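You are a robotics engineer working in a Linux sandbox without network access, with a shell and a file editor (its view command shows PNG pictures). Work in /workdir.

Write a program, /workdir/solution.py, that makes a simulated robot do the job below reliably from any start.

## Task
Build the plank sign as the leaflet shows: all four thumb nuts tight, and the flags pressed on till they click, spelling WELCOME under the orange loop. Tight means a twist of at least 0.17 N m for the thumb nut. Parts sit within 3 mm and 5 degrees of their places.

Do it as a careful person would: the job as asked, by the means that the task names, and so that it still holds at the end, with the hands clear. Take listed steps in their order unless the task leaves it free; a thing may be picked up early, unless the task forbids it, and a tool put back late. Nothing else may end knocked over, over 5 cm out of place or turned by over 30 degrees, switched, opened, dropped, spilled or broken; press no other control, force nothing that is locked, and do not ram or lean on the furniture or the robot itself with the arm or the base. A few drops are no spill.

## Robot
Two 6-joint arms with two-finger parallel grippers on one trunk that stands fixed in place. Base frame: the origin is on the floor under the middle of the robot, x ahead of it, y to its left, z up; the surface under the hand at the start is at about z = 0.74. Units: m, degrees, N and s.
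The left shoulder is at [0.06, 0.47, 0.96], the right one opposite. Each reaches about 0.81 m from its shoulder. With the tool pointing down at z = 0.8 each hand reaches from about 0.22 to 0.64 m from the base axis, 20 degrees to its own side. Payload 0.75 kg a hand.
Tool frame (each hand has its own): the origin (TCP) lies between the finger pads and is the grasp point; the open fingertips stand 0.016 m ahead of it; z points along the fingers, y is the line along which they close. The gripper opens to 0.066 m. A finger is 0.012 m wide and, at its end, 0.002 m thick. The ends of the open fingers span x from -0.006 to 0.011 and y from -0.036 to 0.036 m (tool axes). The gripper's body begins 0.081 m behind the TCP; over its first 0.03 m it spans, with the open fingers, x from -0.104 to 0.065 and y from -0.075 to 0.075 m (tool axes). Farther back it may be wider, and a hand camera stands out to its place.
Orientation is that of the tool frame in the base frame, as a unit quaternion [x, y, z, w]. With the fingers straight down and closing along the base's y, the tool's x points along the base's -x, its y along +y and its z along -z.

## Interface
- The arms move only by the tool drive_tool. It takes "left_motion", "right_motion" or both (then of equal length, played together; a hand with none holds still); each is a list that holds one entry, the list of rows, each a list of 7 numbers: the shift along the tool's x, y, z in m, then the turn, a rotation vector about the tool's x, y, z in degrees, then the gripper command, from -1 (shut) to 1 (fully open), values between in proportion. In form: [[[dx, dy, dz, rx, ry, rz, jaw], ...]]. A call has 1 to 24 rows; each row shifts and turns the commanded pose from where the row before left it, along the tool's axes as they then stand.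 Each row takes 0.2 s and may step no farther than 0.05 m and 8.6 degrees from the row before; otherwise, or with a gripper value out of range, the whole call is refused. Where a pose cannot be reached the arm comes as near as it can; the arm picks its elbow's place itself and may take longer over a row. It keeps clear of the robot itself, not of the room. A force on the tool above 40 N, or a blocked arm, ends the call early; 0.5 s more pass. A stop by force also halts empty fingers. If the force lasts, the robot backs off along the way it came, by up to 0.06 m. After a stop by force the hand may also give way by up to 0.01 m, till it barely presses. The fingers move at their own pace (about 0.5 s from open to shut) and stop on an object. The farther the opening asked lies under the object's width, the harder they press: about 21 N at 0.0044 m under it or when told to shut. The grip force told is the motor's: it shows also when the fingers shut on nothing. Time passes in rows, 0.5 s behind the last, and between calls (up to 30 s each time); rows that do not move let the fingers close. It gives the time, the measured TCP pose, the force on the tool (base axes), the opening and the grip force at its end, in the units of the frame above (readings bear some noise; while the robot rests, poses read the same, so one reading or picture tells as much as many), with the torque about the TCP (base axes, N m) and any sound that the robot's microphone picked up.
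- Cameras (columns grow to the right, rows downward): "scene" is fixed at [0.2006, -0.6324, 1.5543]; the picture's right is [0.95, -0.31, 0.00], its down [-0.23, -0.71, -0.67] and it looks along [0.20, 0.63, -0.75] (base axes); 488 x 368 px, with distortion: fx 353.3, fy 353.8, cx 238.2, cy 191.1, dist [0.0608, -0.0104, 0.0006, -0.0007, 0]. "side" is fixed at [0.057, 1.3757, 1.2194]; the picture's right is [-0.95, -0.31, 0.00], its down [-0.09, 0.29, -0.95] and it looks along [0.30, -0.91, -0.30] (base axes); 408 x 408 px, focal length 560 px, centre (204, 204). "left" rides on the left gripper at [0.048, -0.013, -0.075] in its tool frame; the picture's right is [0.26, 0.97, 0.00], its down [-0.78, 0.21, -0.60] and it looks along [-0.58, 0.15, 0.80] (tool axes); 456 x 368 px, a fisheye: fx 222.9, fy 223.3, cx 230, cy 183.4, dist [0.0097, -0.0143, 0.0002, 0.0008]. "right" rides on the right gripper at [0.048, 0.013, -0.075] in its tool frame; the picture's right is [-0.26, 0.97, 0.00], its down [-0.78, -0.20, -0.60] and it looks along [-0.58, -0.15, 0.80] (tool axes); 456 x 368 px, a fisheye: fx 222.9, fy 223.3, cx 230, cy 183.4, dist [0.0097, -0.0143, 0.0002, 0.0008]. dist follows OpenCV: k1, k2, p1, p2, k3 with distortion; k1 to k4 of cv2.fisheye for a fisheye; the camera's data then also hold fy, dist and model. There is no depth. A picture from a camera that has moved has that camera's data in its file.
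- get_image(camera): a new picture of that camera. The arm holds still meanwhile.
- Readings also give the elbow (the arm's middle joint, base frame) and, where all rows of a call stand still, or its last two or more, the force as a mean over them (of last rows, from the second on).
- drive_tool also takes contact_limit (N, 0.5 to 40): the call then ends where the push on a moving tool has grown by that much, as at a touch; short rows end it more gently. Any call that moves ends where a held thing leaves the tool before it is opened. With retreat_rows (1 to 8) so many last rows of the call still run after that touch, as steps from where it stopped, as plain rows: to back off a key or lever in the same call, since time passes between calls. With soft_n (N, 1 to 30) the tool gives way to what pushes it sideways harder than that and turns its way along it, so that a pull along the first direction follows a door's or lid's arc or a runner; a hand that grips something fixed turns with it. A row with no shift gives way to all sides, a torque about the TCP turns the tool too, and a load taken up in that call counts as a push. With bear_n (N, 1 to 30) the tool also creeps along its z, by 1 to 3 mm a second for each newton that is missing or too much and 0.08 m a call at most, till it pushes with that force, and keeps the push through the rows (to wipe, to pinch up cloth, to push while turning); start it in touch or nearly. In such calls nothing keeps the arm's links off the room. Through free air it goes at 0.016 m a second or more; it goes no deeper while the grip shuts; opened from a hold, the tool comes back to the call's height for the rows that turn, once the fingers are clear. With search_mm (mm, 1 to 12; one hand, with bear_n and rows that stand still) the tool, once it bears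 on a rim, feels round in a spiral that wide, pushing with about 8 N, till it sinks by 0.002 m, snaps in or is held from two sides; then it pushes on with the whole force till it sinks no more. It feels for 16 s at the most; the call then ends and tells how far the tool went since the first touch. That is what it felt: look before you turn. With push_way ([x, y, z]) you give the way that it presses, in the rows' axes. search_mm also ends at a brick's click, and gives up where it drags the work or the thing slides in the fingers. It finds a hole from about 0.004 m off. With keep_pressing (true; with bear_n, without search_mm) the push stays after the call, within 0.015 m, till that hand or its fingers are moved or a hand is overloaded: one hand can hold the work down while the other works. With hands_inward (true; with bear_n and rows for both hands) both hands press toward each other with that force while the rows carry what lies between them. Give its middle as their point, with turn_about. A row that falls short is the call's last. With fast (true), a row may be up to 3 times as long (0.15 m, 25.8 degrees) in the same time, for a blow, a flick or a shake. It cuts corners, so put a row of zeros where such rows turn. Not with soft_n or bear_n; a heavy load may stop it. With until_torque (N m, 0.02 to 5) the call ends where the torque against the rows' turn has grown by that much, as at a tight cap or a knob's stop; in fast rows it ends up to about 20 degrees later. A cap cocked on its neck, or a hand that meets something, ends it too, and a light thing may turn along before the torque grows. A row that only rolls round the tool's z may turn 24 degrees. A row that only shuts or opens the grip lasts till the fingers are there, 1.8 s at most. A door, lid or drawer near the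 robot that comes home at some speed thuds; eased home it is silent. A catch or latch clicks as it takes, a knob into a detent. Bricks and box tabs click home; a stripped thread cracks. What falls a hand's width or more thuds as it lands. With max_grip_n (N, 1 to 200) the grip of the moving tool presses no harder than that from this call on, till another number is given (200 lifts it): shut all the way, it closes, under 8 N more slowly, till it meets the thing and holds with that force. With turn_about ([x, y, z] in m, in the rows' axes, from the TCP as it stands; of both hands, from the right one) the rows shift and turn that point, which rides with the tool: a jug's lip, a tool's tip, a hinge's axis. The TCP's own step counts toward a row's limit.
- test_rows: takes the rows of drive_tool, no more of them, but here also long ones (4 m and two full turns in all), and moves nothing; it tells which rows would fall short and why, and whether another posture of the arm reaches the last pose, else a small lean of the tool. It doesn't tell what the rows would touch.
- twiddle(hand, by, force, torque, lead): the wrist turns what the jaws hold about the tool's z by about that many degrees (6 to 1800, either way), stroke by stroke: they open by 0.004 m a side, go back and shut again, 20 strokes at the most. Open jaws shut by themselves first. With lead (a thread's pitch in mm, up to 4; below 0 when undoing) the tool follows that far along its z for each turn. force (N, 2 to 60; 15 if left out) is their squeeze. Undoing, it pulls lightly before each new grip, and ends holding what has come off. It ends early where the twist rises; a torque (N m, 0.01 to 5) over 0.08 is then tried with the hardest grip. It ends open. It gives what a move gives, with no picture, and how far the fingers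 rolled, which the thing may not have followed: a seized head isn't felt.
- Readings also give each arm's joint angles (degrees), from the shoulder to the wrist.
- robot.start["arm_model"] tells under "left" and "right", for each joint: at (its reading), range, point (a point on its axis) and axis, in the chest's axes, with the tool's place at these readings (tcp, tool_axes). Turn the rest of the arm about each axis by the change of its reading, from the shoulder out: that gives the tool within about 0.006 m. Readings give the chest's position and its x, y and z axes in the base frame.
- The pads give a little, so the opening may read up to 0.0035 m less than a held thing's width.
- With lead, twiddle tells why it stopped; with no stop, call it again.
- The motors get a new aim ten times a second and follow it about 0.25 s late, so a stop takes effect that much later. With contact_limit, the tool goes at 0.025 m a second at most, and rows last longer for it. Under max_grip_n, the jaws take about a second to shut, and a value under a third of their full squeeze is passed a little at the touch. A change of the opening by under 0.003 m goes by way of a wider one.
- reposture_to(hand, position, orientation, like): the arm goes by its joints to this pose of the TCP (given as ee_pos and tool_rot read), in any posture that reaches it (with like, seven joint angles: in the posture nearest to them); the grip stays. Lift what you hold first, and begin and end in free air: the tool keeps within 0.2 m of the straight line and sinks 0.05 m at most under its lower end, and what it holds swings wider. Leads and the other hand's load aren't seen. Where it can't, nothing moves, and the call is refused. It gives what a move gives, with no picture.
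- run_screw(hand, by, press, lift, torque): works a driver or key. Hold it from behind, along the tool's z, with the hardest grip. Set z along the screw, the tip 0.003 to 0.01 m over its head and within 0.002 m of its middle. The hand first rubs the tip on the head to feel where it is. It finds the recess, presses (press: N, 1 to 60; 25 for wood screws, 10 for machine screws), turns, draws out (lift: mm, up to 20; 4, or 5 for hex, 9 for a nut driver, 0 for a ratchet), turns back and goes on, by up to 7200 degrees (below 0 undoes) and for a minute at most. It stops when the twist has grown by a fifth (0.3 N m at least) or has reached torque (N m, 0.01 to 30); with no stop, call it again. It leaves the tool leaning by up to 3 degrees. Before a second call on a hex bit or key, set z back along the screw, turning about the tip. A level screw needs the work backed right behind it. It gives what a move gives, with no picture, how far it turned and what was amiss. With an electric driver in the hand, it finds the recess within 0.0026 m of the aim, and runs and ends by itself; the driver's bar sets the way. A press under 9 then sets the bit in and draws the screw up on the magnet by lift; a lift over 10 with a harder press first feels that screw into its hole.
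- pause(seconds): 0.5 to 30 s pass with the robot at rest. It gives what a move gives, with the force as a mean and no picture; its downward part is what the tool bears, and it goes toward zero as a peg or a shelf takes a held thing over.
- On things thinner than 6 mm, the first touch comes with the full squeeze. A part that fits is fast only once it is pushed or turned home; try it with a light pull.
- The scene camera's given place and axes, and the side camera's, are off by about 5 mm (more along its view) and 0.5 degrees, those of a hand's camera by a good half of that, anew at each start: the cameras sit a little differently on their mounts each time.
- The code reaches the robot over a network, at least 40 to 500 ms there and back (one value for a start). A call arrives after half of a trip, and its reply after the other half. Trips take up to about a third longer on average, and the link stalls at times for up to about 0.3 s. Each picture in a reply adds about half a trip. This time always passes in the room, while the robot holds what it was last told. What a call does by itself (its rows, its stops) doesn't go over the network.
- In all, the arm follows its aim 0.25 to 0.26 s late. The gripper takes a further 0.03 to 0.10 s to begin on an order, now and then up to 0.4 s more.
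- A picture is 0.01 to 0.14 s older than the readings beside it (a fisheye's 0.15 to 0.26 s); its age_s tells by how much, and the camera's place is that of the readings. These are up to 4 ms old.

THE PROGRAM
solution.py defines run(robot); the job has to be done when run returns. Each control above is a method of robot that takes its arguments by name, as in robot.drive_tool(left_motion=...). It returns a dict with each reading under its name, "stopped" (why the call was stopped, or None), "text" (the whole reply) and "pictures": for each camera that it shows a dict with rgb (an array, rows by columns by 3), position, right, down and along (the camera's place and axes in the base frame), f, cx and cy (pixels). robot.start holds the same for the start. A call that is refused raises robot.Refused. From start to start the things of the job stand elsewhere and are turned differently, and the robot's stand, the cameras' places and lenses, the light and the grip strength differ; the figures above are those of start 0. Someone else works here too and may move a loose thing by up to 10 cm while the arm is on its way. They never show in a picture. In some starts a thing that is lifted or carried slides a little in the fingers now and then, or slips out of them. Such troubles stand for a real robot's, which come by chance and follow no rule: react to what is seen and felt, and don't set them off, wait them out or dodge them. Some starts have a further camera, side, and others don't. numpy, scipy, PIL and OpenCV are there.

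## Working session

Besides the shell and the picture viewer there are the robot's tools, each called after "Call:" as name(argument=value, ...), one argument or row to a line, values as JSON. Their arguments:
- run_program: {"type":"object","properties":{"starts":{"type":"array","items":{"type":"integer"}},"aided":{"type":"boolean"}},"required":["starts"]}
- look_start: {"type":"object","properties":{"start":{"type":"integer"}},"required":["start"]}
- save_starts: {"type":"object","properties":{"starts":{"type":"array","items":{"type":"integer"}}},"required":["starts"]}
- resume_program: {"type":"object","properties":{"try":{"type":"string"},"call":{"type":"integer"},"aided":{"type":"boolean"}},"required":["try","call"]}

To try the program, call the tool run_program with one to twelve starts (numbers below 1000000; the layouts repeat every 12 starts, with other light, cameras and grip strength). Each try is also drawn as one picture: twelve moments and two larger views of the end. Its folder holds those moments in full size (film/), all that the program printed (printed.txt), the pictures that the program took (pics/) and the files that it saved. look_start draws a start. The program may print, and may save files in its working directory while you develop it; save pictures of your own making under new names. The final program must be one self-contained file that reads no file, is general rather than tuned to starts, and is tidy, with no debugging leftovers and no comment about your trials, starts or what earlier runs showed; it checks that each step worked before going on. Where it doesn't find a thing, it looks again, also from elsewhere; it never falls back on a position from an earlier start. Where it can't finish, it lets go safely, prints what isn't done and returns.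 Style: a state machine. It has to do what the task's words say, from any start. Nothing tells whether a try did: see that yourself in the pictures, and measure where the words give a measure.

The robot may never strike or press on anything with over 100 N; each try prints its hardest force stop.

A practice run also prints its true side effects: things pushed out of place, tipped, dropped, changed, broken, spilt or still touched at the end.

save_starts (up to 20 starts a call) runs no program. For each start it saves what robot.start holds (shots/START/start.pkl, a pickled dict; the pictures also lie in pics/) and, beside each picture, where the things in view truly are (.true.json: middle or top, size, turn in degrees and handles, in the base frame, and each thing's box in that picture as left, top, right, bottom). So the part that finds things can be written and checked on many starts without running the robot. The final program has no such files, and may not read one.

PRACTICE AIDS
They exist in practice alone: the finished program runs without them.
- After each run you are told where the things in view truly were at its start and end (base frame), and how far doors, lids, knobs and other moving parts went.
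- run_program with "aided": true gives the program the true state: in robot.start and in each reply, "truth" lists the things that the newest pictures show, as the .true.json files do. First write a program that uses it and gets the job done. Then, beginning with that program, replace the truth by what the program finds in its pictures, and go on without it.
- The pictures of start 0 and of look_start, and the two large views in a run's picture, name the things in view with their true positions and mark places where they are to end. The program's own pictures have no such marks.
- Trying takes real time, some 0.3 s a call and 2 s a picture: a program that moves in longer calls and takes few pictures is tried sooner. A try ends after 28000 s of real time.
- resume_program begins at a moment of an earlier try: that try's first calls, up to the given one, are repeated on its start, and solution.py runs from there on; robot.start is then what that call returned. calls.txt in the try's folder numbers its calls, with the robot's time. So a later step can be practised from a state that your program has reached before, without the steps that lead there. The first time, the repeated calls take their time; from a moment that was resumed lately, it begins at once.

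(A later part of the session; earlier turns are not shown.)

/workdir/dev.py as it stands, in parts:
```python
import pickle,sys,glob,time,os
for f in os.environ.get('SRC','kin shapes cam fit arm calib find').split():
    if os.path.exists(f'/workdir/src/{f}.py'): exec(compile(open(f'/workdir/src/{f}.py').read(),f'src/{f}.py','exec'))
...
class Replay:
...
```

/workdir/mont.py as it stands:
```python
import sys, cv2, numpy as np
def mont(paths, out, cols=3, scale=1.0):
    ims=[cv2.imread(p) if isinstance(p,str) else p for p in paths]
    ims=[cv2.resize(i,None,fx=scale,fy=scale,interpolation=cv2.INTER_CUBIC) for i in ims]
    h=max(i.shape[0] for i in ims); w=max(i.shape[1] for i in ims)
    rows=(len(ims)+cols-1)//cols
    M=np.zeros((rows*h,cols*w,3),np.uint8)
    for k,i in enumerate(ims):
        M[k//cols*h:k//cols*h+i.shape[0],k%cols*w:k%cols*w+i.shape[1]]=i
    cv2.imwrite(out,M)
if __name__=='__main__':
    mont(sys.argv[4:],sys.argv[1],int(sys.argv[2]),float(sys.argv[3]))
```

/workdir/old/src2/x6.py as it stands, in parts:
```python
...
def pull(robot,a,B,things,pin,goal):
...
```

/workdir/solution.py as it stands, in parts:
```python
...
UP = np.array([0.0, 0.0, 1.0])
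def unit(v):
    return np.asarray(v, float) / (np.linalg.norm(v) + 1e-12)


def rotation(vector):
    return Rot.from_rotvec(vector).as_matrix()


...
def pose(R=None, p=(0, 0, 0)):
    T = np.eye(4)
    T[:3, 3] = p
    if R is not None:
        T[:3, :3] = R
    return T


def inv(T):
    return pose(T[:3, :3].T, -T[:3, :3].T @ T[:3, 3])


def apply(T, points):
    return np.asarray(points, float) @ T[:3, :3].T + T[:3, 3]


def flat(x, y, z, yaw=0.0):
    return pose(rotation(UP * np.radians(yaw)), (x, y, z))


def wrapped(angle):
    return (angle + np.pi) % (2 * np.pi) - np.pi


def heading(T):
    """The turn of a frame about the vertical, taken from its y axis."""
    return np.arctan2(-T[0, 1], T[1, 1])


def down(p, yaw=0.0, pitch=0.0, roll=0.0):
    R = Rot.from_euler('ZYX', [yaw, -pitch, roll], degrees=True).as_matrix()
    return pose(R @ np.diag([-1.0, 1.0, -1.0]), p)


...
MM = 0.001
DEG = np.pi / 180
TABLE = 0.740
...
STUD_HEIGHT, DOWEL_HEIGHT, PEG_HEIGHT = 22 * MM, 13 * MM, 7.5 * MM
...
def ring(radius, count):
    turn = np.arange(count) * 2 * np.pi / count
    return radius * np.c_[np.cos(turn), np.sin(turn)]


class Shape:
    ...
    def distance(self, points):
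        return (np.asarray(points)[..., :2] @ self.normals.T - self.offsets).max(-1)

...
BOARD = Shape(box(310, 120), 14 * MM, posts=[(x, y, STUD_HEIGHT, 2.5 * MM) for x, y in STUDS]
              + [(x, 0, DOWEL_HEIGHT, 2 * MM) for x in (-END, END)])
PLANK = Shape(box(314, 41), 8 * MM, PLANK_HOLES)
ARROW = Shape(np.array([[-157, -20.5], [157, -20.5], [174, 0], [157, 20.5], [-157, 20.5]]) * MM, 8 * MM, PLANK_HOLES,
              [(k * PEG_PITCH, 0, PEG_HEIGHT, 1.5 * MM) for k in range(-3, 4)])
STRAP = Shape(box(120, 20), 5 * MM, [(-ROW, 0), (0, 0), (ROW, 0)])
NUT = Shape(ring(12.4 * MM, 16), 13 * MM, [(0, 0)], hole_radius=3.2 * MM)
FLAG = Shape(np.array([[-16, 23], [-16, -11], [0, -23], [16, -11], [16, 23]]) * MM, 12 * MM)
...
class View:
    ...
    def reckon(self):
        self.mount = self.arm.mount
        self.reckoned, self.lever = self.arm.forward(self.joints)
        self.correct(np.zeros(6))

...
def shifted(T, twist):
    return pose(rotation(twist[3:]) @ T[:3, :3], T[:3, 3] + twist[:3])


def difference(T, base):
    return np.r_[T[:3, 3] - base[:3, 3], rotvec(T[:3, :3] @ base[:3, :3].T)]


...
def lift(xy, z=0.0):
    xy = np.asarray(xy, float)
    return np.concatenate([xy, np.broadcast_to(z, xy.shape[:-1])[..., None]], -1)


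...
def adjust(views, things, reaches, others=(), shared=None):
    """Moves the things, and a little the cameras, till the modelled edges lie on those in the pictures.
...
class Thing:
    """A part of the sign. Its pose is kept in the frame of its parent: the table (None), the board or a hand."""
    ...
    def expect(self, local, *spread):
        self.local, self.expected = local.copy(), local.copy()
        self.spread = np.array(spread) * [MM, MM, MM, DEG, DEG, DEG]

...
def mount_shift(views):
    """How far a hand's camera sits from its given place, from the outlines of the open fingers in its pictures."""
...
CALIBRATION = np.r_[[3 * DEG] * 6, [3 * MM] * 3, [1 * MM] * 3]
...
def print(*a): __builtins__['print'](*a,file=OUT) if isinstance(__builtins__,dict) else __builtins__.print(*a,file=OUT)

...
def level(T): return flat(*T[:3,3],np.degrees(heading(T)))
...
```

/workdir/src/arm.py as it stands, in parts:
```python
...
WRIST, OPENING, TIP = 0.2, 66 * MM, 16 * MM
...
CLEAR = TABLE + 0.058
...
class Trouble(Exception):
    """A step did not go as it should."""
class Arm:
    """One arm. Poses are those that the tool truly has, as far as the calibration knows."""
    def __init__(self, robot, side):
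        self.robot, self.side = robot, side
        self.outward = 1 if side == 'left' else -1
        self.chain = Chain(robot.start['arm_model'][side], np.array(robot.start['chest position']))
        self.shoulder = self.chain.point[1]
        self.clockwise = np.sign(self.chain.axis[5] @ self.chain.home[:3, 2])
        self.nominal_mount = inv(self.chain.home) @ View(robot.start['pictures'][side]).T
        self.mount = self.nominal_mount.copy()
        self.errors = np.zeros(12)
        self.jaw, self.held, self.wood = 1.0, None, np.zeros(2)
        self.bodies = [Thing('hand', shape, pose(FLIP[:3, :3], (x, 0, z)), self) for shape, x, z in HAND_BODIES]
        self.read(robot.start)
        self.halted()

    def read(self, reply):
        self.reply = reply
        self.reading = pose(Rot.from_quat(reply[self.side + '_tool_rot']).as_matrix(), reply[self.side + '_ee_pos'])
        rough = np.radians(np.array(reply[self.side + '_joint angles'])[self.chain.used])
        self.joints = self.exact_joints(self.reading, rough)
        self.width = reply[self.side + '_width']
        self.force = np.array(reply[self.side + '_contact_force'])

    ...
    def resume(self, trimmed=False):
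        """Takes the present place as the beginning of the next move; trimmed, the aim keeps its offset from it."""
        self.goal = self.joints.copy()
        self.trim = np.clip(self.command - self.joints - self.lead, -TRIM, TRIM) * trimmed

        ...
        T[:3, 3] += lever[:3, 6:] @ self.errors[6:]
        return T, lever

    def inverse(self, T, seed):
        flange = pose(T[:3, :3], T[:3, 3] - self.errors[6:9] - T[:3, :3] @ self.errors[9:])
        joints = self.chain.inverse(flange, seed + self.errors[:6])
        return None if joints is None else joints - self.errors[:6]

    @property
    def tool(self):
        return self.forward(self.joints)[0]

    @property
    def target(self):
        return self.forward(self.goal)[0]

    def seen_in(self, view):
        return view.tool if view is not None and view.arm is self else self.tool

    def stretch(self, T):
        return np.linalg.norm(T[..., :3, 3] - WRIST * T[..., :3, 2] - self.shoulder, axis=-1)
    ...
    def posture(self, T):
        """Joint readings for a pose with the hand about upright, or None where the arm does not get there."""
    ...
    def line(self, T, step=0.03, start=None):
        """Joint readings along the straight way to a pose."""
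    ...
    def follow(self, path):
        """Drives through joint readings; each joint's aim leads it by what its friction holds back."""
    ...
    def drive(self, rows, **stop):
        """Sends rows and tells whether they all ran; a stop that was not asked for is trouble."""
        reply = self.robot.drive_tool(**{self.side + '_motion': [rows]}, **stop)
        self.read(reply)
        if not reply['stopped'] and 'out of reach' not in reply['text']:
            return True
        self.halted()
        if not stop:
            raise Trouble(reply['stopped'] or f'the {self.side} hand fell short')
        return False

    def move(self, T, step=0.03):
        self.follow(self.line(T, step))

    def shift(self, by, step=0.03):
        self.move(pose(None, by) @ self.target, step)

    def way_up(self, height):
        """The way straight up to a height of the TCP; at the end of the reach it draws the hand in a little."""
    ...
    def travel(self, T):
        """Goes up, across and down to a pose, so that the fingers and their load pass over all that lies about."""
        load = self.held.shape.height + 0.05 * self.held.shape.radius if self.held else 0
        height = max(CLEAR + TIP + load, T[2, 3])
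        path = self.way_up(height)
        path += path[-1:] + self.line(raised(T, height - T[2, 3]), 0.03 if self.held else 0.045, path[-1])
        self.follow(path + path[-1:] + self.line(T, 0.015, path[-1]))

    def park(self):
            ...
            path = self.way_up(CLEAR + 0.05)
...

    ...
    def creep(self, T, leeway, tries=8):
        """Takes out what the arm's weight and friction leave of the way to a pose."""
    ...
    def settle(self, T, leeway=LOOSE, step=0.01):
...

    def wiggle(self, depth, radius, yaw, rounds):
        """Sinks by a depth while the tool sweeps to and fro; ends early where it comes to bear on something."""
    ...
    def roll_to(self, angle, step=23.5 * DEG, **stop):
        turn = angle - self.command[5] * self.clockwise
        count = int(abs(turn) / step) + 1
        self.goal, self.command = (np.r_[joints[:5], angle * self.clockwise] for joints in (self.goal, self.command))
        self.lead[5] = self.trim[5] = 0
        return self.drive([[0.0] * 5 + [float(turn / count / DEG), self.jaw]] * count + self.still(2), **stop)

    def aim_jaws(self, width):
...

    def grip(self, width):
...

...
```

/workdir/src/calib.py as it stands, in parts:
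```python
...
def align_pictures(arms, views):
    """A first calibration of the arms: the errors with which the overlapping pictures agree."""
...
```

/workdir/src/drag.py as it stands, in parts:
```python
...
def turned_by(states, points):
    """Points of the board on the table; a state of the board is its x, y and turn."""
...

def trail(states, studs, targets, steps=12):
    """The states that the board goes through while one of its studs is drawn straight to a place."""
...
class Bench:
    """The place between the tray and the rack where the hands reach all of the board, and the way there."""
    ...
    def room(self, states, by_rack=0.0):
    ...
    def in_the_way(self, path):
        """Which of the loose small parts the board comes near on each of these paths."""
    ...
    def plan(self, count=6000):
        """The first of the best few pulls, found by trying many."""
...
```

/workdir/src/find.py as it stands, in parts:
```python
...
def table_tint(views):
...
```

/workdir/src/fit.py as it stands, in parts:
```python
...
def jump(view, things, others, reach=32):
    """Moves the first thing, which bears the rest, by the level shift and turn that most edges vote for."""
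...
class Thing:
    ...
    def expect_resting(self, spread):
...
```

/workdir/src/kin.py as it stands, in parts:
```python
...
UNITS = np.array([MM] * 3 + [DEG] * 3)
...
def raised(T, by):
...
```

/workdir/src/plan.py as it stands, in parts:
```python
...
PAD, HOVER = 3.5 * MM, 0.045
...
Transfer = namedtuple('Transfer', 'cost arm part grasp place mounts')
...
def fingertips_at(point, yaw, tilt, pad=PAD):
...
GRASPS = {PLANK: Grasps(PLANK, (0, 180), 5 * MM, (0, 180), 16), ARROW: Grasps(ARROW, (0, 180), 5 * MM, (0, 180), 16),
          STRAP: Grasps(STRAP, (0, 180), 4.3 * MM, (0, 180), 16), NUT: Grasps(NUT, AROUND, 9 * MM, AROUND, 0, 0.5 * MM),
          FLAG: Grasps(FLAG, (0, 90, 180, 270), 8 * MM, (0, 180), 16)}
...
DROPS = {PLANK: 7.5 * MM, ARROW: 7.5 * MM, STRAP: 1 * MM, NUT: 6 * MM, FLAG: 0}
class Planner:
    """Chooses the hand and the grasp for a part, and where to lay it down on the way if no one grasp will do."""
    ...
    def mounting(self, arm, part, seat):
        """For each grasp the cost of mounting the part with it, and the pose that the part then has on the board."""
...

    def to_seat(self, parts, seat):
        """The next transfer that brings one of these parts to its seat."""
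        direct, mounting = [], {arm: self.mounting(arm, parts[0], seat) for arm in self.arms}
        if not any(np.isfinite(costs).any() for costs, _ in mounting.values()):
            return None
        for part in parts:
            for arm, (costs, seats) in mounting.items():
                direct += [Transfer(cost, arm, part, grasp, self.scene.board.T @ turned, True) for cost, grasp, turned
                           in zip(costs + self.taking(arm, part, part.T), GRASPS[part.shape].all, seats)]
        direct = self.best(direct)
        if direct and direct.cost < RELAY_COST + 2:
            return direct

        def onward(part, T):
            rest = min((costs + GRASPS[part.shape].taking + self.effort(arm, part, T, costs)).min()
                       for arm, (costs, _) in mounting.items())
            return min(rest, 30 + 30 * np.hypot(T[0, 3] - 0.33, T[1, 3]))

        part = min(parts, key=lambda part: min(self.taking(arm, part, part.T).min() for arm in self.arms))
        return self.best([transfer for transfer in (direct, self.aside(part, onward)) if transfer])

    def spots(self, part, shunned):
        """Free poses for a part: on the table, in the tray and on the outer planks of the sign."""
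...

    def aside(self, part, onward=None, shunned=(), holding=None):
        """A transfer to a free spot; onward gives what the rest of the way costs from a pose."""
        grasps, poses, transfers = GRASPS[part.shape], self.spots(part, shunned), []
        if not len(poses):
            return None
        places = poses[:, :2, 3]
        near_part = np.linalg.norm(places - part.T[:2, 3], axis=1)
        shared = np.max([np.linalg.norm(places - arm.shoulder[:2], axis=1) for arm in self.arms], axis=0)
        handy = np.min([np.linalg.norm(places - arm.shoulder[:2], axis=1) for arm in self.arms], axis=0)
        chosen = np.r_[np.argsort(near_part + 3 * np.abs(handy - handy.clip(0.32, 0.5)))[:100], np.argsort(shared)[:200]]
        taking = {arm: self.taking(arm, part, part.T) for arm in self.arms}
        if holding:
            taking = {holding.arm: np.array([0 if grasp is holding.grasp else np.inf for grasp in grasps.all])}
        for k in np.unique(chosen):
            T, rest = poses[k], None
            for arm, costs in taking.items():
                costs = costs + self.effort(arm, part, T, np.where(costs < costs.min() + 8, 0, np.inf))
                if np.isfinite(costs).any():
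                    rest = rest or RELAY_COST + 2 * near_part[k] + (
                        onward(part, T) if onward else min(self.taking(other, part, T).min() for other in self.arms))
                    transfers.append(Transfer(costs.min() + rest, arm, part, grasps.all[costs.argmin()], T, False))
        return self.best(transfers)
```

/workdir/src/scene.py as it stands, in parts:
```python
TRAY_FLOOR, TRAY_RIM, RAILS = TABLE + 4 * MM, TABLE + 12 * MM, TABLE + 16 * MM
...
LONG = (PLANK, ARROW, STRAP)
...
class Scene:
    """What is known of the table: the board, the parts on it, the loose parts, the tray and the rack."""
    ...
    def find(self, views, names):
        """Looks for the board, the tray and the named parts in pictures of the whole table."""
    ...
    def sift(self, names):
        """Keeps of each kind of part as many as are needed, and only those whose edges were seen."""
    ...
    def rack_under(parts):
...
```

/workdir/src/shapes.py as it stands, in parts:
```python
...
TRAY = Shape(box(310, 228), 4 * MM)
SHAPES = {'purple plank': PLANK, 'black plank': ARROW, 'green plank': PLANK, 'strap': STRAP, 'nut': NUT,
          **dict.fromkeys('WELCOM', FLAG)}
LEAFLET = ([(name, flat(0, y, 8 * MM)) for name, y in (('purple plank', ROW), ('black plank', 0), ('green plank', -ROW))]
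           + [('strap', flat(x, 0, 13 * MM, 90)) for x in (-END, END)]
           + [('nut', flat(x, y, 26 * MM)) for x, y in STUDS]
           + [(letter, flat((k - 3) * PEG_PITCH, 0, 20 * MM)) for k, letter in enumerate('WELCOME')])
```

```bash
cd /workdir && df -h . | tail -1 && du -sh runs && python3 - <<'EOF'
p='/workdir/src/plan.py'; s=open(p).read()
s=s.replace("def aside(self, part, onward=None, shunned=(), holding=None):","def aside(self, part, onward=None, shunned=()):")
s=s.replace("""        if holding:
            taking = {holding.arm: np.array([0 if grasp is holding.grasp else np.inf for grasp in grasps.all])}
""","")
s=s.replace('''    def to_seat(self, parts, seat):''','''    def on_seat(self, part, seat):
        """The hand and the grasp with which to go on with a part that lies on its seat already."""
        options = []
        for arm in self.arms:
            costs, seats = self.mounting(arm, part, seat)
            place = self.scene.board.T @ seats[costs.argmin()]
            options.append(Transfer(costs.min(), arm, part, GRASPS[part.shape].all[costs.argmin()], place, True))
        return min(options, key=lambda transfer: transfer.cost)

    def to_seat(self, parts, seat):''')
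open(p,'w').write(s)
p='/workdir/src/arm.py'; s=open(p).read()
s=s.replace("self.jaw, self.held, self.wood = 1.0, None, np.zeros(2)","self.jaw, self.held, self.wood, self.clicks = 1.0, None, np.zeros(2), 0")
s=s.replace("""        self.read(reply)
        if not reply['stopped']""","""        self.read(reply)
        self.clicks += 'click' in reply['text']
        if not reply['stopped']""")
s=s.replace("""    @property
    def rolled(self):
        \"\"\"The last joint's reading, counted clockwise for a hand that points down.\"\"\"
        return self.joints[5] * self.clockwise
""","""    def bear_down(self, force, farthest):
        \"\"\"Presses down step by step till something clicks or the force is reached, then eases off.\"\"\"
        clicks = self.clicks
        for _ in range(int(farthest / (2.5 * MM))):
            self.shift(-2.5 * MM * UP, 1 * MM)
            if self.clicks > clicks or self.force[2] > force:
                break
        self.ease()

    def ease(self):
        self.resume()
        self.lead = np.zeros(6)
        self.follow([self.goal])

    @property
    def rolled(self):
        \"\"\"The last joint's command, counted clockwise for a hand that points down.\"\"\"
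        return self.command[5] * self.clockwise
""")
s=s.replace("turn = angle - self.command[5] * self.clockwise","turn = angle - self.rolled")
open(p,'w').write(s)
EOF
cat > src/job.py <<'EOF'
SURVEY = {'left': [(0.33, 0.05, -20, -15), (0.42, 0.06, -30, 20), (0.46, 0.17, -30, -10), (0.40, 0.20, 70, -15),
                   (0.50, 0.36, 0, 10), (0.50, 0.60, 0, 10), (0.44, 0.60, 0, -15), (0.33, 0.60, 0, -15),
                   (0.44, 0.38, -90, -15), (0.33, 0.33, 0, -15)],
          'right': [(0.33, -0.05, 20, -15), (0.40, -0.04, 30, 20), (0.45, -0.15, 25, -10), (0.40, -0.20, -70, -15),
                    (0.50, -0.17, 10, 20), (0.50, -0.40, 0, 20), (0.46, -0.42, 0, -10), (0.33, -0.42, 0, -15),
                    (0.42, -0.30, 90, -15), (0.33, -0.24, 0, -15)]}
SURVEY_HEIGHT = TABLE + 0.18
SLACK, MOST_PULLS, MOST_SETBACKS = 16 * MM, 7, 20
STROKE, TIGHT = 163 * DEG, 0.25

Fitting = namedtuple('Fitting', 'posts hover sink sweep yaw rounds leeway in_hand on_seat')
PLANK_FITTING = Fitting(STUD_HEIGHT, (5 * MM, 13 * MM), 12 * MM, 4 * MM, 1.2 * DEG, 6, (0.45, 0.45, 1, 0.4, 0.4, 0.13),
                        (1.5, 0.5, 0.7, 1, 6, 1), (0.3, 0.3, 0.05, 0.2, 0.03, 0.08))
FITTINGS = {PLANK: PLANK_FITTING, ARROW: PLANK_FITTING._replace(posts=DOWEL_HEIGHT),
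            STRAP: Fitting(14 * MM, (5 * MM, 5 * MM), 7 * MM, 3 * MM, 1.5 * DEG, 4, (0.45, 0.45, 1, 0.5, 0.5, 0.4),
                           (1.5, 0.5, 0.7, 1, 6, 1), (0.3, 0.3, 0.05, 0.2, 0.2, 0.3)),
            NUT: Fitting(9 * MM, (5 * MM, 5 * MM), 6 * MM, 2.5 * MM, 0, 3, (0.4, 0.4, 1, 0.4, 0.4, 4),
                         (1.5, 0.5, 0.7, 0.3, 0.3, 0.01), (0.3, 0.3, 0.05, 0.2, 0.2, 0.01)),
            FLAG: Fitting(PEG_HEIGHT, (4 * MM, 4 * MM), 6 * MM, 2.5 * MM, 0, 3, (0.45, 0.45, 1, 0.5, 0.5, 0.8),
                          (1.5, 0.5, 0.7, 1, 2, 1.5), (0.3, 0.3, 0.05, 0.2, 0.2, 2))}


class Builder:
    """The state machine. Each state is a method that does its step, checks it and returns the next state."""

    def __init__(self, robot):
        self.robot = robot
        self.arms = [Arm(robot, side) for side in ('left', 'right')]
        self.scene = Scene()
        self.planner = Planner(self.scene, self.arms)
        self.todo = list(LEAFLET)
        self.calibrated = False
        self.setbacks = self.pulls = self.pushes = self.clicks = 0
        self.pull = self.transfer = self.arm = self.part = self.seat = self.origin = self.watch = None

    def run(self, state):
        while state:
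            try:
                state = state()
            except (Trouble, self.robot.Refused) as trouble:
                print(f'{state.__name__}: {trouble}')
                self.setbacks += 1
                state = self.recover if self.setbacks < MOST_SETBACKS + 2 else self.report

    # Seeing

    def other(self, arm):
        return self.arms[arm is self.arms[0]]

    def look(self, arm, thing, watcher=None, extra=()):
        """Takes a picture and fits a thing to it, together with what sits on it and what the hand holds."""
        views = [arm.picture()]
        if watcher:
            views.append(watcher.picture())
            views[1].spread = UNITS * ((2, 2, 1.5, 0.2, 0.2, 0.2) if self.watch else (4, 4, 3, 0.4, 0.4, 0.5))
            views[1].reckoned = self.watch.tool if self.watch else views[1].reckoned
            self.watch = views[1]
        group = [thing] + (self.scene.mounted if thing is self.scene.board else []) + list(extra)
        fitted = group + [arm.held] * bool(arm.held)
        others = [each for each in self.scene.things if each not in fitted] + arm.bodies
        thing.expect_resting((6, 6, 2, 0.25, 0.25, {BOARD: 1.5, NUT: 0.01, FLAG: 4}.get(thing.shape, 2)))
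        jump(views[0], group, fitted + others)
        adjust(views, fitted, (12, 8, 5, 3, 3), others)
        support = sum(each.support for each in group)
        if support < 5 or sum(each.support * each.match for each in group) < 0.4 * support:
            raise Trouble(f'the {thing.name} is not where it was')
        return views[0]

    def gaps(self):
        """How far the held part's two ends are from their places on the board."""
        part = self.part
        view = self.look(self.arm, self.scene.board, self.other(self.arm) if part.shape in (PLANK, ARROW) else None)
        ends = lift((part.shape.holes or [(0, 0)])[0] * np.array([[1], [-1]]))
        return apply(inv(self.scene.board.T) @ part.seen_in(view), ends) - apply(self.seat, ends)

    # Moving

    def grasp(self, arm, thing, grasp):
        """Brings the fingers round a thing, looking on the way down, and shuts them; gives its pose in the hand."""
        def above(height):
            return raised(level(thing.T), height) @ grasp.T

        self.other(arm).park()
        arm.aim_jaws(OPENING)
        arm.travel(above(HOVER))
        self.look(arm, thing)
        arm.aim_jaws(grasp.opening)
        for _ in range(3):
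            arm.settle(above(grasp.depth + 6 * MM))
            self.look(arm, thing)
            if np.linalg.norm((above(0) - arm.tool)[:2, 3]) < 2.5 * MM:
                break
        arm.settle(above(0), (1, 1, 1, 0.5, 0.5, 0.5), 4 * MM)
        in_hand = inv(arm.tool) @ thing.T
        self.shut(arm, thing, grasp.width)
        return in_hand

    @staticmethod
    def shut(arm, thing, width):
        arm.grip(0)
        if not width - 4.5 * MM < arm.width < width + 2 * MM:
            raise Trouble(f'the fingers missed the {thing.name}')

    def hover(self, *heights):
        """The tool's pose that holds the part over its seat with its two ends at these heights."""
        holes = self.part.shape.holes
        slant = (heights[0] - heights[-1]) / (holes[-1][0] - holes[0][0]) if len(holes) > 1 else 0
        over = self.scene.board.T @ raised(self.seat, np.mean(heights)) @ pose(rotation([0, slant, 0]))
        return over @ inv(self.part.local)

    def centre(self, heights):
        """Brings the held part's holes over their posts."""
        for _ in range(4):
            self.arm.creep(self.hover(*heights), FITTINGS[self.part.shape].leeway)
            gaps = self.gaps()
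            if np.linalg.norm(gaps[:, :2], axis=1).max() < 1.2 * MM and np.abs(gaps[:, 2] - heights).max() < 2.5 * MM:
                break
        return gaps

    def lay_down(self, place):
        arm, part = self.arm, self.part
        arm.travel(raised(place, 8 * MM) @ inv(part.local))
        arm.settle(raised(place, 0.5 * MM) @ inv(part.local), step=3 * MM)
        self.let_go()
        part.lay(place)

    def let_go(self):
        """Opens the fingers; the part is then a loose one where the hand had it."""
        arm, part = self.arm, self.part
        if arm.held:
            part.local, part.parent, arm.held = part.T, None, None
        arm.grip(min(self.transfer.grasp.opening, arm.width + 13 * MM))

    def expect_on_seat(self, height, doubt):
        self.part.parent = self.scene.board
        self.part.expect(raised(self.seat, height), (1.5, 1.5, doubt, 0.5, 0.3, 10 * FITTINGS[self.part.shape].on_seat[5]))

    def regrip(self):
        """Opens round the nut, turns the hand back, sets it on the stud's axis and shuts it again."""
        arm, nut = self.arm, self.part
        arm.resume(True)
        arm.grip(0.037)
        arm.roll_to(-STROKE)
        self.expect_on_seat(np.clip(nut.local[2, 3] - self.seat[2, 3], 0, 6 * MM), 2)
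        self.look(arm, self.scene.board, extra=[nut])
        if np.linalg.norm((nut.local - self.seat)[:2, 3]) > 4 * MM:
            raise Trouble('the nut is not on its stud')
        tips = (self.scene.board.T @ self.seat)[:3, 3] - 9.5 * MM * UP
        arm.creep(fingertips_at(tips, heading(arm.tool) / DEG, 0, 0), (0.7, 0.7, 1, 0.6, 0.6, 5))
        self.shut(arm, nut, 2 * NUT.radius)

    # States

    def survey(self):
        """Takes pictures of the whole table, each time from slightly other places, and finds what is still needed."""
        views, names = [], [name for name, _ in self.todo]
        x_shift, y_shift = ring(0.02, 5)[self.setbacks % 5] * (self.setbacks > 0)
        for arm in self.arms:
            self.other(arm).park()
            arm.aim_jaws(OPENING)
            for x, y, yaw, pitch in SURVEY[arm.side]:
                T = down((x + x_shift, y + y_shift, SURVEY_HEIGHT), yaw, pitch)
                if arm.posture(T) is not None:
                    arm.move(T, 0.045)
                    views.append(arm.picture())
                    views[-1].spread = WANDER
        if not self.calibrated:
            for arm in self.arms:
                arm.mount = pose(None, mount_shift([view for view in views if view.arm is arm])) @ arm.nominal_mount
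            align_pictures(self.arms, views)
        for arm in self.arms:
            arm.wood = table_tint([view for view in views if view.arm is arm])
        self.scene.find(views, names)
        for reaches in ((16, 10, 6), (6, 4, 3)):
            unknown = {} if self.calibrated else dict.fromkeys(self.arms, CALIBRATION)
            for arm, errors in adjust(views, self.scene.things + [self.scene.tray], reaches, shared=unknown).items():
                arm.errors = arm.errors + errors
            for view in views:
                view.reckon()
        self.scene.sift(names)
        self.calibrated, self.pull = True, None
        return self.choose

    def choose(self):
        """Picks what to do next for the first step of the leaflet that is not done."""
        if not self.todo:
            return self.inspect
        scene, (name, seat) = self.scene, self.todo[0]
        parts = [part for part in scene.loose if part.name == name]
        if not parts:
            raise Trouble(f'the {name} is not to be seen')
        astray = Bench(scene, self.arms).astray if self.pulls < MOST_PULLS else 0
        if astray > SLACK * (3 if scene.mounted else 1):
            return self.make_way
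        target = Thing(name, SHAPES[name], scene.board.T @ seat)
        for part in parts:
            if scene.is_threaded(part, seat, FITTINGS[part.shape].posts):
                self.begin(self.planner.on_seat(part, seat))
                return self.return_to_nut if part.shape is NUT else self.verify
        for part in scene.loose:
            if part not in parts and target.distance(apply(part.T, lift(part.shape.outline))).min() < 0:
                return self.begin(self.planner.aside(part, shunned=[scene.board]))
        transfer = self.planner.to_seat(parts, seat)
        return self.make_way if not transfer and astray > SLACK else self.begin(transfer)

    def begin(self, transfer):
        if not transfer or not np.isfinite(transfer.cost):
            raise Trouble(f'no hand has a way to go on with the {self.todo[0][0]}')
        self.transfer, self.arm, self.part = transfer, transfer.arm, transfer.part
        self.seat = inv(self.scene.board.T) @ transfer.place
        self.origin, self.watch, self.pushes, self.clicks = self.part.T, None, 0, self.arm.clicks
        return self.fetch

    def make_way(self):
        """Plans the board's way to where the hands reach it, and takes a part out of that way if one lies in it."""
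        bench = Bench(self.scene, self.arms)
        self.pull = self.pull or bench.plan()
        parts, met = bench.in_the_way(self.pull.swept)
        if not met.any():
            return self.drag
        swept = [Thing('board', BOARD, flat(x, y, TABLE, turn / DEG)) for x, y, turn in self.pull.swept]
        for part in (part for part, near in zip(parts, met) if near):
            transfer = self.planner.aside(part, shunned=swept)
            if transfer:
                return self.begin(transfer)
        return self.drag

    def drag(self):
        """Draws the board along by one of its studs."""
        (arm, stud, grasp, path, _), board = self.pull, self.scene.board
        self.pull, self.pulls = None, self.pulls + 1
        self.grasp(arm, board, grasp)
        height, joints = board.T[2, 3], [arm.goal]
        path = trail(np.r_[board.T[:2, 3], heading(board.T)][None], stud, turned_by(path[-1], stud))[1:, 0]
        for x, y, turn in path:
            joints += arm.line(flat(x, y, height, turn / DEG) @ grasp.T, 5 * MM, joints[-1])
        arm.follow(joints[1:])
        board.local = arm.tool @ inv(grasp.T)
        arm.ease()
        arm.grip(grasp.opening)
        arm.follow(arm.way_up(CLEAR + 0.04))
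        self.look(arm, board)
        return self.choose

    def fetch(self):
        """Takes up a part."""
        arm, part, grasp = self.arm, self.part, self.transfer.grasp
        in_hand = self.grasp(arm, part, grasp)
        self.origin = part.T
        offset = difference(in_hand, inv(grasp.T)) * [1, 0, 1, 0, part.shape is not NUT, 0]
        part.parent, arm.held = arm, part
        part.expect(shifted(inv(grasp.T), offset), FITTINGS[part.shape].in_hand)
        return self.present if self.transfer.mounts else self.relay

    def relay(self):
        """Lays the part down on a free spot, to be taken anew."""
        self.lay_down(self.transfer.place)
        return self.choose

    def present(self):
        """Carries the part over its seat; the other hand's camera comes to watch a plank's far end."""
        arm, part = self.arm, self.part
        arm.travel(self.hover(CLEAR + 0.004 - (self.scene.board.T @ self.seat)[2, 3] + part.shape.height))
        if part.shape in (PLANK, ARROW):
            watcher, to_camera = self.other(arm), unit(arm.tool[:3, 0] * [1, 1, 0])
            spot = part.T[:3, 3] + 0.245 * to_camera + [0.015, 0, 0]
            watcher.aim_jaws(3 * MM)
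            watcher.travel(down(lift(spot[:2], TABLE + 0.11)))
        part.expect(part.local, np.array(FITTINGS[part.shape].in_hand) * [2, 1, 2, 1, 1, 1])
        self.gaps()
        if part.support < 5 or part.match < 0.3:
            raise Trouble(f'the {part.name} does not sit in the hand as it should')
        return self.thread

    def thread(self):
        """Works the part's holes onto their posts."""
        arm, part, fitting = self.arm, self.part, FITTINGS[self.part.shape]
        on = np.zeros(2, bool)
        for _ in range(7):
            part.expect(part.local, fitting.in_hand)
            if on.any() and part.shape is not STRAP:
                heights = fitting.posts + np.where(on, -8 * MM, 3 * MM)
                arm.move(self.hover(*heights), 3 * MM)
                lowest = self.centre(heights)[:, 2].mean()
                arm.wiggle(np.clip(lowest - 6 * MM, 2 * MM, 8 * MM), 3 * MM, fitting.yaw, 4)
            else:
                heights = fitting.posts + np.array(fitting.hover[::-1 if part.local[0, 0] > 0 else 1])
                arm.move(self.hover(*heights + 2 * MM), 6 * MM)
                self.gaps()
                lowest = self.centre(heights)[:, 2].min()
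                arm.shift(UP * (fitting.posts + 1.5 * MM - lowest), 1.5 * MM)
                arm.wiggle(fitting.sink, fitting.sweep, fitting.yaw, fitting.rounds)
            part.expect(part.local, np.array(fitting.in_hand) * [1, 1, 2, 1, 1, 1])
            gaps = self.gaps()
            on = (gaps[:, 2] < fitting.posts - 2.2 * MM) & (np.linalg.norm(gaps[:, :2], axis=1) < 4 * MM)
            if on.all():
                return {NUT: self.start_nut, FLAG: self.press}.get(part.shape, self.lower)
        arm.ease()
        arm.move(self.hover(fitting.posts + 0.012), 3 * MM)
        raise Trouble(f'the {part.name} does not go on')

    def lower(self):
        """Lowers a plank or a strap as far as the fingers may go, and lets it slide home."""
        self.arm.move(self.hover(DROPS[self.part.shape]), 3 * MM)
        self.let_go()
        return self.verify

    def press(self):
        """Presses the held flag onto its peg."""
        if self.arm.clicks == self.clicks:
            self.arm.bear_down(20, 0.02)
        self.arm.ease()
        self.let_go()
        return self.verify

    def push(self):
        """Presses a part that stands proud of its seat home with the shut fingertips."""
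        arm, part = self.arm, self.part
        self.pushes += 1
        if self.pushes > 3:
            raise Trouble(f'the {part.name} does not go home')
        top = level(part.T) @ flat(0, 12 * MM * (part.shape is ARROW), 0)
        tips = top @ pose(self.transfer.grasp.T[:3, :3]) @ pose(None, (-PAD, 0, -TIP))
        arm.grip(0)
        arm.settle(raised(tips, 4 * MM), (0.7, 0.7, 1, 1, 1, 2))
        arm.bear_down(20 + 4 * self.pushes if part.shape is FLAG else 12, 0.03)
        return self.verify

    def start_nut(self):
        """Turns the nut back till the hand has a whole stroke before it, and bears on it lightly."""
        self.arm.roll_to(-STROKE)
        self.arm.shift(-1.5 * MM * UP, 1 * MM)
        self.arm.held = None
        self.expect_on_seat(6 * MM, 2)
        return self.run_down

    def return_to_nut(self):
        """Takes hold of a nut that sits on its stud."""
        self.part.lay(flat(*self.part.T[:3, 3], heading(self.transfer.place) / DEG))
        self.grasp(self.arm, self.part, self.transfer.grasp)
        self.expect_on_seat(3 * MM, 2)
        self.regrip()
        return self.run_down

    def run_down(self):
        """Turns the nut stroke by stroke till it meets the strap."""
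        for _ in range(12):
            if not self.arm.roll_to(STROKE, until_torque=0.08):
                return self.tighten
            self.regrip()
        raise Trouble('the nut does not take the thread')

    def tighten(self):
        """Turns the nut on in small steps till the twist is reached."""
        arm = self.arm
        for step in range(30):
            if arm.rolled > STROKE - 10 * DEG:
                self.regrip()
            arm.roll_to(arm.rolled + 10 * DEG, 5 * DEG)
            if arm.twist > TIGHT:
                arm.ease()
                self.let_go()
                return self.verify
            if step > 3 and arm.twist < 0.04 and arm.rolled > 30 * DEG - STROKE:
                self.regrip()
                return self.run_down
        raise Trouble('the nut does not get tight')

    def verify(self):
        """Looks whether the part that was let go sits in its place."""
        arm, part, board = self.arm, self.part, self.scene.board
        if self.watch is None:
            self.other(arm).park()
        above = raised(board.T @ self.seat, HOVER) @ self.transfer.grasp.T
        arm.follow(arm.way_up(above[2, 3] - 0.015))
        arm.aim_jaws(OPENING)
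        arm.travel(above)
        self.expect_on_seat(0, 3)
        self.look(arm, board, self.watch and self.watch.arm, [part])
        off = difference(part.local, self.seat)
        if part.match < 0.4 or np.linalg.norm(off[:2]) > 3 * MM or abs(off[5]) > 5 * DEG:
            raise Trouble(f'the {part.name} is not in its place')
        if part.shape is NUT and off[2] > 3 * MM:
            raise Trouble('the nut is not down on the strap')
        silent = part.shape is FLAG and arm.clicks == self.clicks and self.pushes < 2
        if silent or off[2] > 3 * MM:
            return self.push
        self.scene.mount(part, self.seat, FITTINGS[part.shape].on_seat)
        print('done:', self.todo.pop(0)[0])
        self.pulls = 0
        return self.choose

    def recover(self):
        """Puts back what the hand carries, or lets go of what rests on something, and takes the hands away."""
        for arm in self.arms:
            arm.resume()
            part = arm.held
            if part:
                height = (inv(self.scene.board.T) @ part.T - self.seat)[2, 3]
                carried = height > FITTINGS[part.shape].posts + 3 * MM and arm.width > self.transfer.grasp.width - 5 * MM
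                try:
                    self.lay_down(self.origin) if carried else self.let_go()
                finally:
                    arm.held = None
            arm.grip(min(arm.width + 13 * MM, OPENING))
            arm.park()
        return self.survey if self.setbacks < MOST_SETBACKS else self.report

    def inspect(self):
        """A last look at both halves of the sign."""
        for arm in self.arms:
            self.other(arm).park()
            x, y = self.scene.board.T[:2, 3]
            arm.aim_jaws(OPENING)
            arm.travel(down((x + 0.01, arm.outward * max(arm.outward * y + 0.05, 0), TABLE + 0.14), 0, -10))
            self.look(arm, self.scene.board)
        return self.report

    def report(self):
        for arm in self.arms:
            try:
                arm.park()
            except (Trouble, self.robot.Refused) as trouble:
                print(f'the {arm.side} hand is not clear: {trouble}')
        print('not done: ' + ', '.join(name for name, _ in self.todo) if self.todo else 'the sign is built')


def run(robot):
    builder = Builder(robot)
    builder.run(builder.survey)
EOF
cat >> src/scene.py <<'EOF'

    def is_threaded(self, part, seat, posts):
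        """Whether a part that was found loose lies on the posts of this seat."""
        off = difference(inv(self.board.T) @ part.T, seat)
        turn = {NUT: 0, PLANK: 2, STRAP: 2}.get(part.shape, 1)
        return np.linalg.norm(off[:2]) < 3 * MM and off[2] < posts - 1 * MM and abs(wrapped(turn * off[5])) < 6 * DEG

    def mount(self, part, seat, spread):
        part.parent, part.mounted = self.board, True
        part.expect(seat, spread)
        self.loose.remove(part)
        self.mounted.append(part)
EOF
cat > build.sh <<'EOF'
#!/bin/bash
# ./build.sh [harness]: joins the sources into solution.py
cd /workdir; python3 - "$@" <<'PY'
import sys
parts=[open(f'src/{f}.py').read() for f in 'kin shapes cam fit arm calib find scene plan drag job'.split()]
imports=['from collections import namedtuple','','import cv2','import numpy as np','from scipy.optimize import linear_sum_assignment','from scipy.spatial.transform import Rotation as Rot']
body=['\n'.join(l for l in p.split('\n') if not l.startswith(('import ','from '))).strip('\n') for p in parts]
head=open('src/head.txt').read()
text=head+'\n'.join(imports)+'\n\n'+'\n\n\n'.join(body)+'\n'
for f in sys.argv[1:]: text+='\n\n'+open(f'src/{f}.py').read()
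open('solution.py','w').write(text)
PY
python3 -m py_compile solution.py
EOF
cat > src/head.txt <<'EOF'
"""Builds the plank sign: three planks, two straps, four thumb nuts and the flags that spell WELCOME.

The hands' cameras survey the table, which also calibrates the arms. The board is drawn to where both hands reach it.
Each part is then taken up, handed on by way of a free spot if need be, and worked onto its posts under the camera.
Lengths are in metres and angles in radians, but spreads and leeways are written in millimetres and degrees.
"""
EOF
sed -i "s/'kin shapes cam fit arm calib find'/'kin shapes cam fit arm calib find scene plan drag job'/" dev.py
cat > mock.py <<'EOF'
exec(open('dev.py').read())
class Fake(Builder):
    def say(s,x): s.out.append(x)
    def drag(s):
        arm,stud,g,path,sw=s.pull; b=s.scene.board; s.pull=None; s.pulls+=1; s.paths.append(path)
        ok=all(arm.posture(raised(flat(x,y,.754,t/DEG),h)@g.T) is not None for x,y,t in path for h in (0,)) and arm.posture(raised(b.T,HOVER)@g.T) is not None
        x,y,t=path[-1]+rng.normal(size=3)*[.002,.002,.015]; b.lay(flat(x,y,.754,t/DEG))
        s.say(f'pull{arm.side[0]}{tilt(g):.0f}{"" if ok else "BAD"}(room {Bench(s.scene,s.arms).room(path).min()/MM:.0f} ->{x/MM:.0f},{y/MM:.0f},{t/DEG:.0f})'); return s.choose
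    def fetch(s):
        t=s.transfer; p=s.part; s.n+=1
        if s.n>60: s.say('LOOP'); return None
        g=t.grasp; flags=('' if g.opening-g.width>.0155 else 'n' if g.depth>.0041 else 's')
        s.say(f'{p.name[:2]}{"=" if t.mounts else ">"}{s.arm.side[0]}{tilt(g):.0f}{flags}:{t.cost:.0f}')
        if t.mounts: s.scene.mount(p,s.seat,FITTINGS[p.shape].on_seat); s.todo.pop(0)
        else: p.lay(t.place); s.spots.append(Thing(p.name,p.shape,t.place))
        return s.choose
    def inspect(s): return None
    def recover(s): s.say('FAIL'); return None
def tilt(g): return np.degrees(np.arccos(np.clip(-g.T[2,2],-1,1)))
rng=np.random.default_rng(1)
def picture(b,first):
    im=np.full((330,620,3),255,np.uint8); px=lambda p:(np.stack([330-p[...,1]*450,(0.85-p[...,0])*450],-1)).round().astype(np.int32)
    for t,c in [(t,(0,0,0)) for t in first+[b.scene.tray,b.scene.rack]]+[(Thing('',BOARD,flat(x,y,0,a/DEG)),(230,200,160)) for p in b.paths for x,y,a in p[3::3]]+[(b.scene.board,(200,0,0))]+[(t,(0,0,255)) for t in b.spots]:
        cv2.polylines(im,[px(apply(t.T,lift(t.shape.outline)))],True,c,1)
    return im
def load(s):
    rp=Replay(f'runs/021_start{s}/log.pkl'); rp.Refused=Trouble; b=Fake(rp); d=pickle.load(open(f'v/scene{s}.pkl','rb')); b.out=[]; b.paths=[]; b.spots=[]; b.n=0
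    for a,e in zip(b.arms,d['errors']): a.errors=e
    sc=b.scene
    for n,T in d['things']:
        if n=='board': sc.board=Thing(n,BOARD,T)
        elif n=='tray': sc.tray=Thing(n,TRAY,level(T,TRAY_RIM))
        else: sc.loose.append(Thing(n,SHAPES[n],T))
    sc.rack=sc.rack_under([p for p in sc.loose if p.shape in LONG and p.T[2,3]>RAILS]); return b
if __name__=='__main__':
  for s in sys.argv[1:]:
    b=load(s); first=[Thing(t.name,t.shape,t.T) for t in b.scene.things]; t0=time.time(); b.run(b.choose)
    print(s,f'{time.time()-t0:.0f}s',b.n,' '.join(b.out),flush=True); cv2.imwrite(f'v/p{s}.png',picture(b,first))
EOF
export OMP_NUM_THREADS=1; (timeout 560 python3 mock.py 0 2 4 6 8 10 > v/o1.txt 2>&1 &  timeout 560 python3 mock.py 1 3 5 7 9 11 > v/o2.txt 2>&1; wait); cat v/o1.txt v/o2.txt
```

```text
/dev/vda        252G  4.1G   78G   5% /
2.6G	runs
choose: no hand has a way to go on with the nut
0 22s 13 W>l16:6 nu>r8:4 pulll0(room 19 ->410,164,-71) pullr12(room 17 ->361,142,-89) pu=l0:0 bl>l0:5 bl=l0:0 gr=l0:0 st=l0:1 st=l0:1 nu>r8:5 nu=l0:0 nu>r8:5 nu=l0:0 nu=r0:0 FAIL
2 29s 22 pulll24(room 29 ->453,40,-13) O>r0:4 nu>r0:5 pullr0(room 18 ->491,-49,28) pulll34(room -12 ->362,-4,80) pullr0(room 2 ->368,-26,86) pulll0(room 7 ->360,-28,89) pu=l0:1 bl=l8:1 gr=l16:4 st>l0:6 st=r0:1 st=l0:1 nu=r0:0 nu=r0:0 nu>r0:5 nu=l0:0 nu>r24:6 nu=l0:0 W=r0:0 E=r0:0 L=r0:0 C=r0:1 O=r8:1 M=r16:3 E>r24:7 E=l0:0
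4 28s 24 C>r0:4 nu>r8:5 pulll12(room 8 ->425,39,-63) pullr0(room 11 ->358,39,-90) pu=l0:0 bl=l0:0 gr=l0:0 st=l0:1 st>l0:6 st=r0:1 nu>r0:5 nu=l0:0 nu>r0:4 nu=l0:0 nu=r0:0 nu>r24:6 nu=r0:0 W>r8:5 W=l0:0 E>r0:5 E=l0:0 L=r16:5 C=r8n:4 O=r0n:3 M=r0:0 E=r0:0
6 52s 29 nu>r0:4 nu>r0:4 nu>r24:6 pulll0(room 18 ->413,98,-67) pullr0(room 22 ->366,91,-89) pu=l0:0 bl>l0:5 bl=l0:0 gr=l0:0 st=l0:1 st>l0:6 st=r0:1 nu>r0:5 nu=l0:0 nu>r0:5 nu=l0:0 nu=r0:0 nu>r8:5 nu=r0:0 W>r0:5 W=l0:0 E>r0:5 E=l0:0 L>r0:5 L=l0:0 C>r0:5 C=l0:1 O>r37:9 O=l0:0 M=r8:1 E=r0:1
8 28s 23 O>r0:4 pullr0(room 25 ->500,-30,-146) pulll34(room 11 ->414,5,-107) pulll0(room 14 ->362,-16,-91) pu=l8:2 bl=l16:4 gr=l0:0 st=l0:1 st>l0:6 st=r0:1 nu>r0:5 nu=l0:0 nu>r0:5 nu=l0:0 nu=r0:0 nu=r0:0 W>r0:5 W=l0:0 E=r16:4 L>r31:8 L=r8:1 C=r8:3 O=r0:0 M=r0:0 E>r0n:9 E=r0:0
10 30s 27 M>r0:4 O>l0:5 nu>l8:5 pullr0(room 19 ->414,-6,-100) pulll0(room 19 ->377,-6,-85) pullr0(room 24 ->365,2,-89) pu=l8:1 bl=l8:1 gr=l0:0 st=l0:1 st>l0:6 st=r0:1 nu>r0:5 nu=l0:0 nu>r0:5 nu=l0:0 nu=r0:0 nu>l8:5 nu=r0:0 W>r24:7 W=l0:0 E>r0:5 E=l0:0 L>r37:9 L=l0:0 C=r8:2 O=l8:2 M=r0:1 E>r24:7 E=r0:0
1 30s 25 M>r0:4 nu>r8:5 pullr0(room 1 ->401,-21,-106) pulll0(room 23 ->358,-27,-91) pu=l16:3 bl=l8:1 gr=l0:0 st=l0:1 st>l0:6 st=r0:1 nu>r0:5 nu=l0:0 nu>r0:5 nu=l0:0 nu=r0:0 nu>r37:9 nu=r0:0 W>r0:5 W=l0:0 E=r8:3 L=r8:1 C>r16:7 C=r0:1 O>r24:6 O=r0:0 M=r0:0 E=r16:3
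3 41s 27 M>r8:5 nu>l24:6 nu>r0:4 pulll0(room 14 ->416,92,-70) pullr0(room 14 ->366,79,-90) pu=l0:0 bl=l0:0 gr=l0:0 st=l0:1 st>l0:6 st=r0:1 nu>r0:5 nu=l0:0 nu>r0:5 nu=l0:0 nu=r0:0 nu=r0:0 W>r0:5 W=l0:0 E>r0:5 E=l0:0 L>r16:6 L=l0:0 C>r0:6 C=l0:1 O>r0:5 O=l0:0 M=r0:1 E=r0:0
5 20s 22 pulll12(room 17 ->429,60,71) pulll0(room 17 ->365,32,91) pu=l0:0 bl=l0:0 gr=l0:0 st>l0:6 st=r0:1 st=l0:1 nu=r0:0 nu=r0:0 nu>r0:5 nu=l0:0 nu>r0:5 nu=l0:0 W=r0:0 E>r0:4 E=r0:0 L=r0n:3 C=r8:2 O=r16:5 M>r0:5 M=l0:0 E>r37:11 E=l8:2
7 37s 30 C>l16:5 L>r16:5 nu>r0:4 W>l31:7 E>r0:4 pulll0(room 17 ->465,92,-132) pulll0(room 20 ->417,98,-111) pulll0(room 22 ->355,88,-91) pu=l0:0 bl>l0:5 bl=l0:0 gr=l0:0 st=l0:1 st=l16:6 nu>r0:4 nu=l0:0 nu>r0:5 nu=l0:0 nu>r37:8 nu=r0:0 nu>r37:8 nu=r0:0 W>r0:5 W=l0:0 E>r0:4 E=l0:0 L>r0:5 L=l0:0 C>r0:5 C=l0:1 O=r8:2 M=r0:1 E=r0:0
9 34s 30 E>r16:5 nu>r0:4 pulll0(room 20 ->411,105,-69) pullr0(room 20 ->366,91,-89) pu=l0:0 bl>l0:5 bl=l0:0 gr=l0:0 st=l0:1 st>l0:6 st=r0:1 nu>r0:4 nu=l0:0 nu>r0:5 nu=l0:0 nu>r8:5 nu=r0:0 nu>r37:9 nu=r0:0 W>r8:5 W=l0:0 E>r0:5 E=l0:0 L>l37:9 L=l0:0 C>r0:6 C=l0:1 O>r0:5 O=l0:0 M>r0:5 M=l0:0 E=r0:0
11 18s 21 L>r8:4 C>r0:4 pulll0(room 47 ->413,32,7) pullr0(room 25 ->500,1,38) pulll24(room -12 ->358,-36,89) pu=l0:1 bl=l8:1 gr=l16:4 st>l0:6 st=r0:1 st=l0:1 nu=r0:0 nu=r0:1 nu>r16:6 nu=l0:0 nu>r24:6 nu=l0:0 W=r0:0 E=r0:0 L=r0:0 C=r0:1 O=r0:1 M=r8:2 E=r16:5
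```

```bash
cd /workdir && python3 mont.py v/a.png 3 1 $(for s in 0 1 2 3 4 5 6 7 8 9 10 11; do echo v/p$s.png; done)
```

```text
(no output)
```

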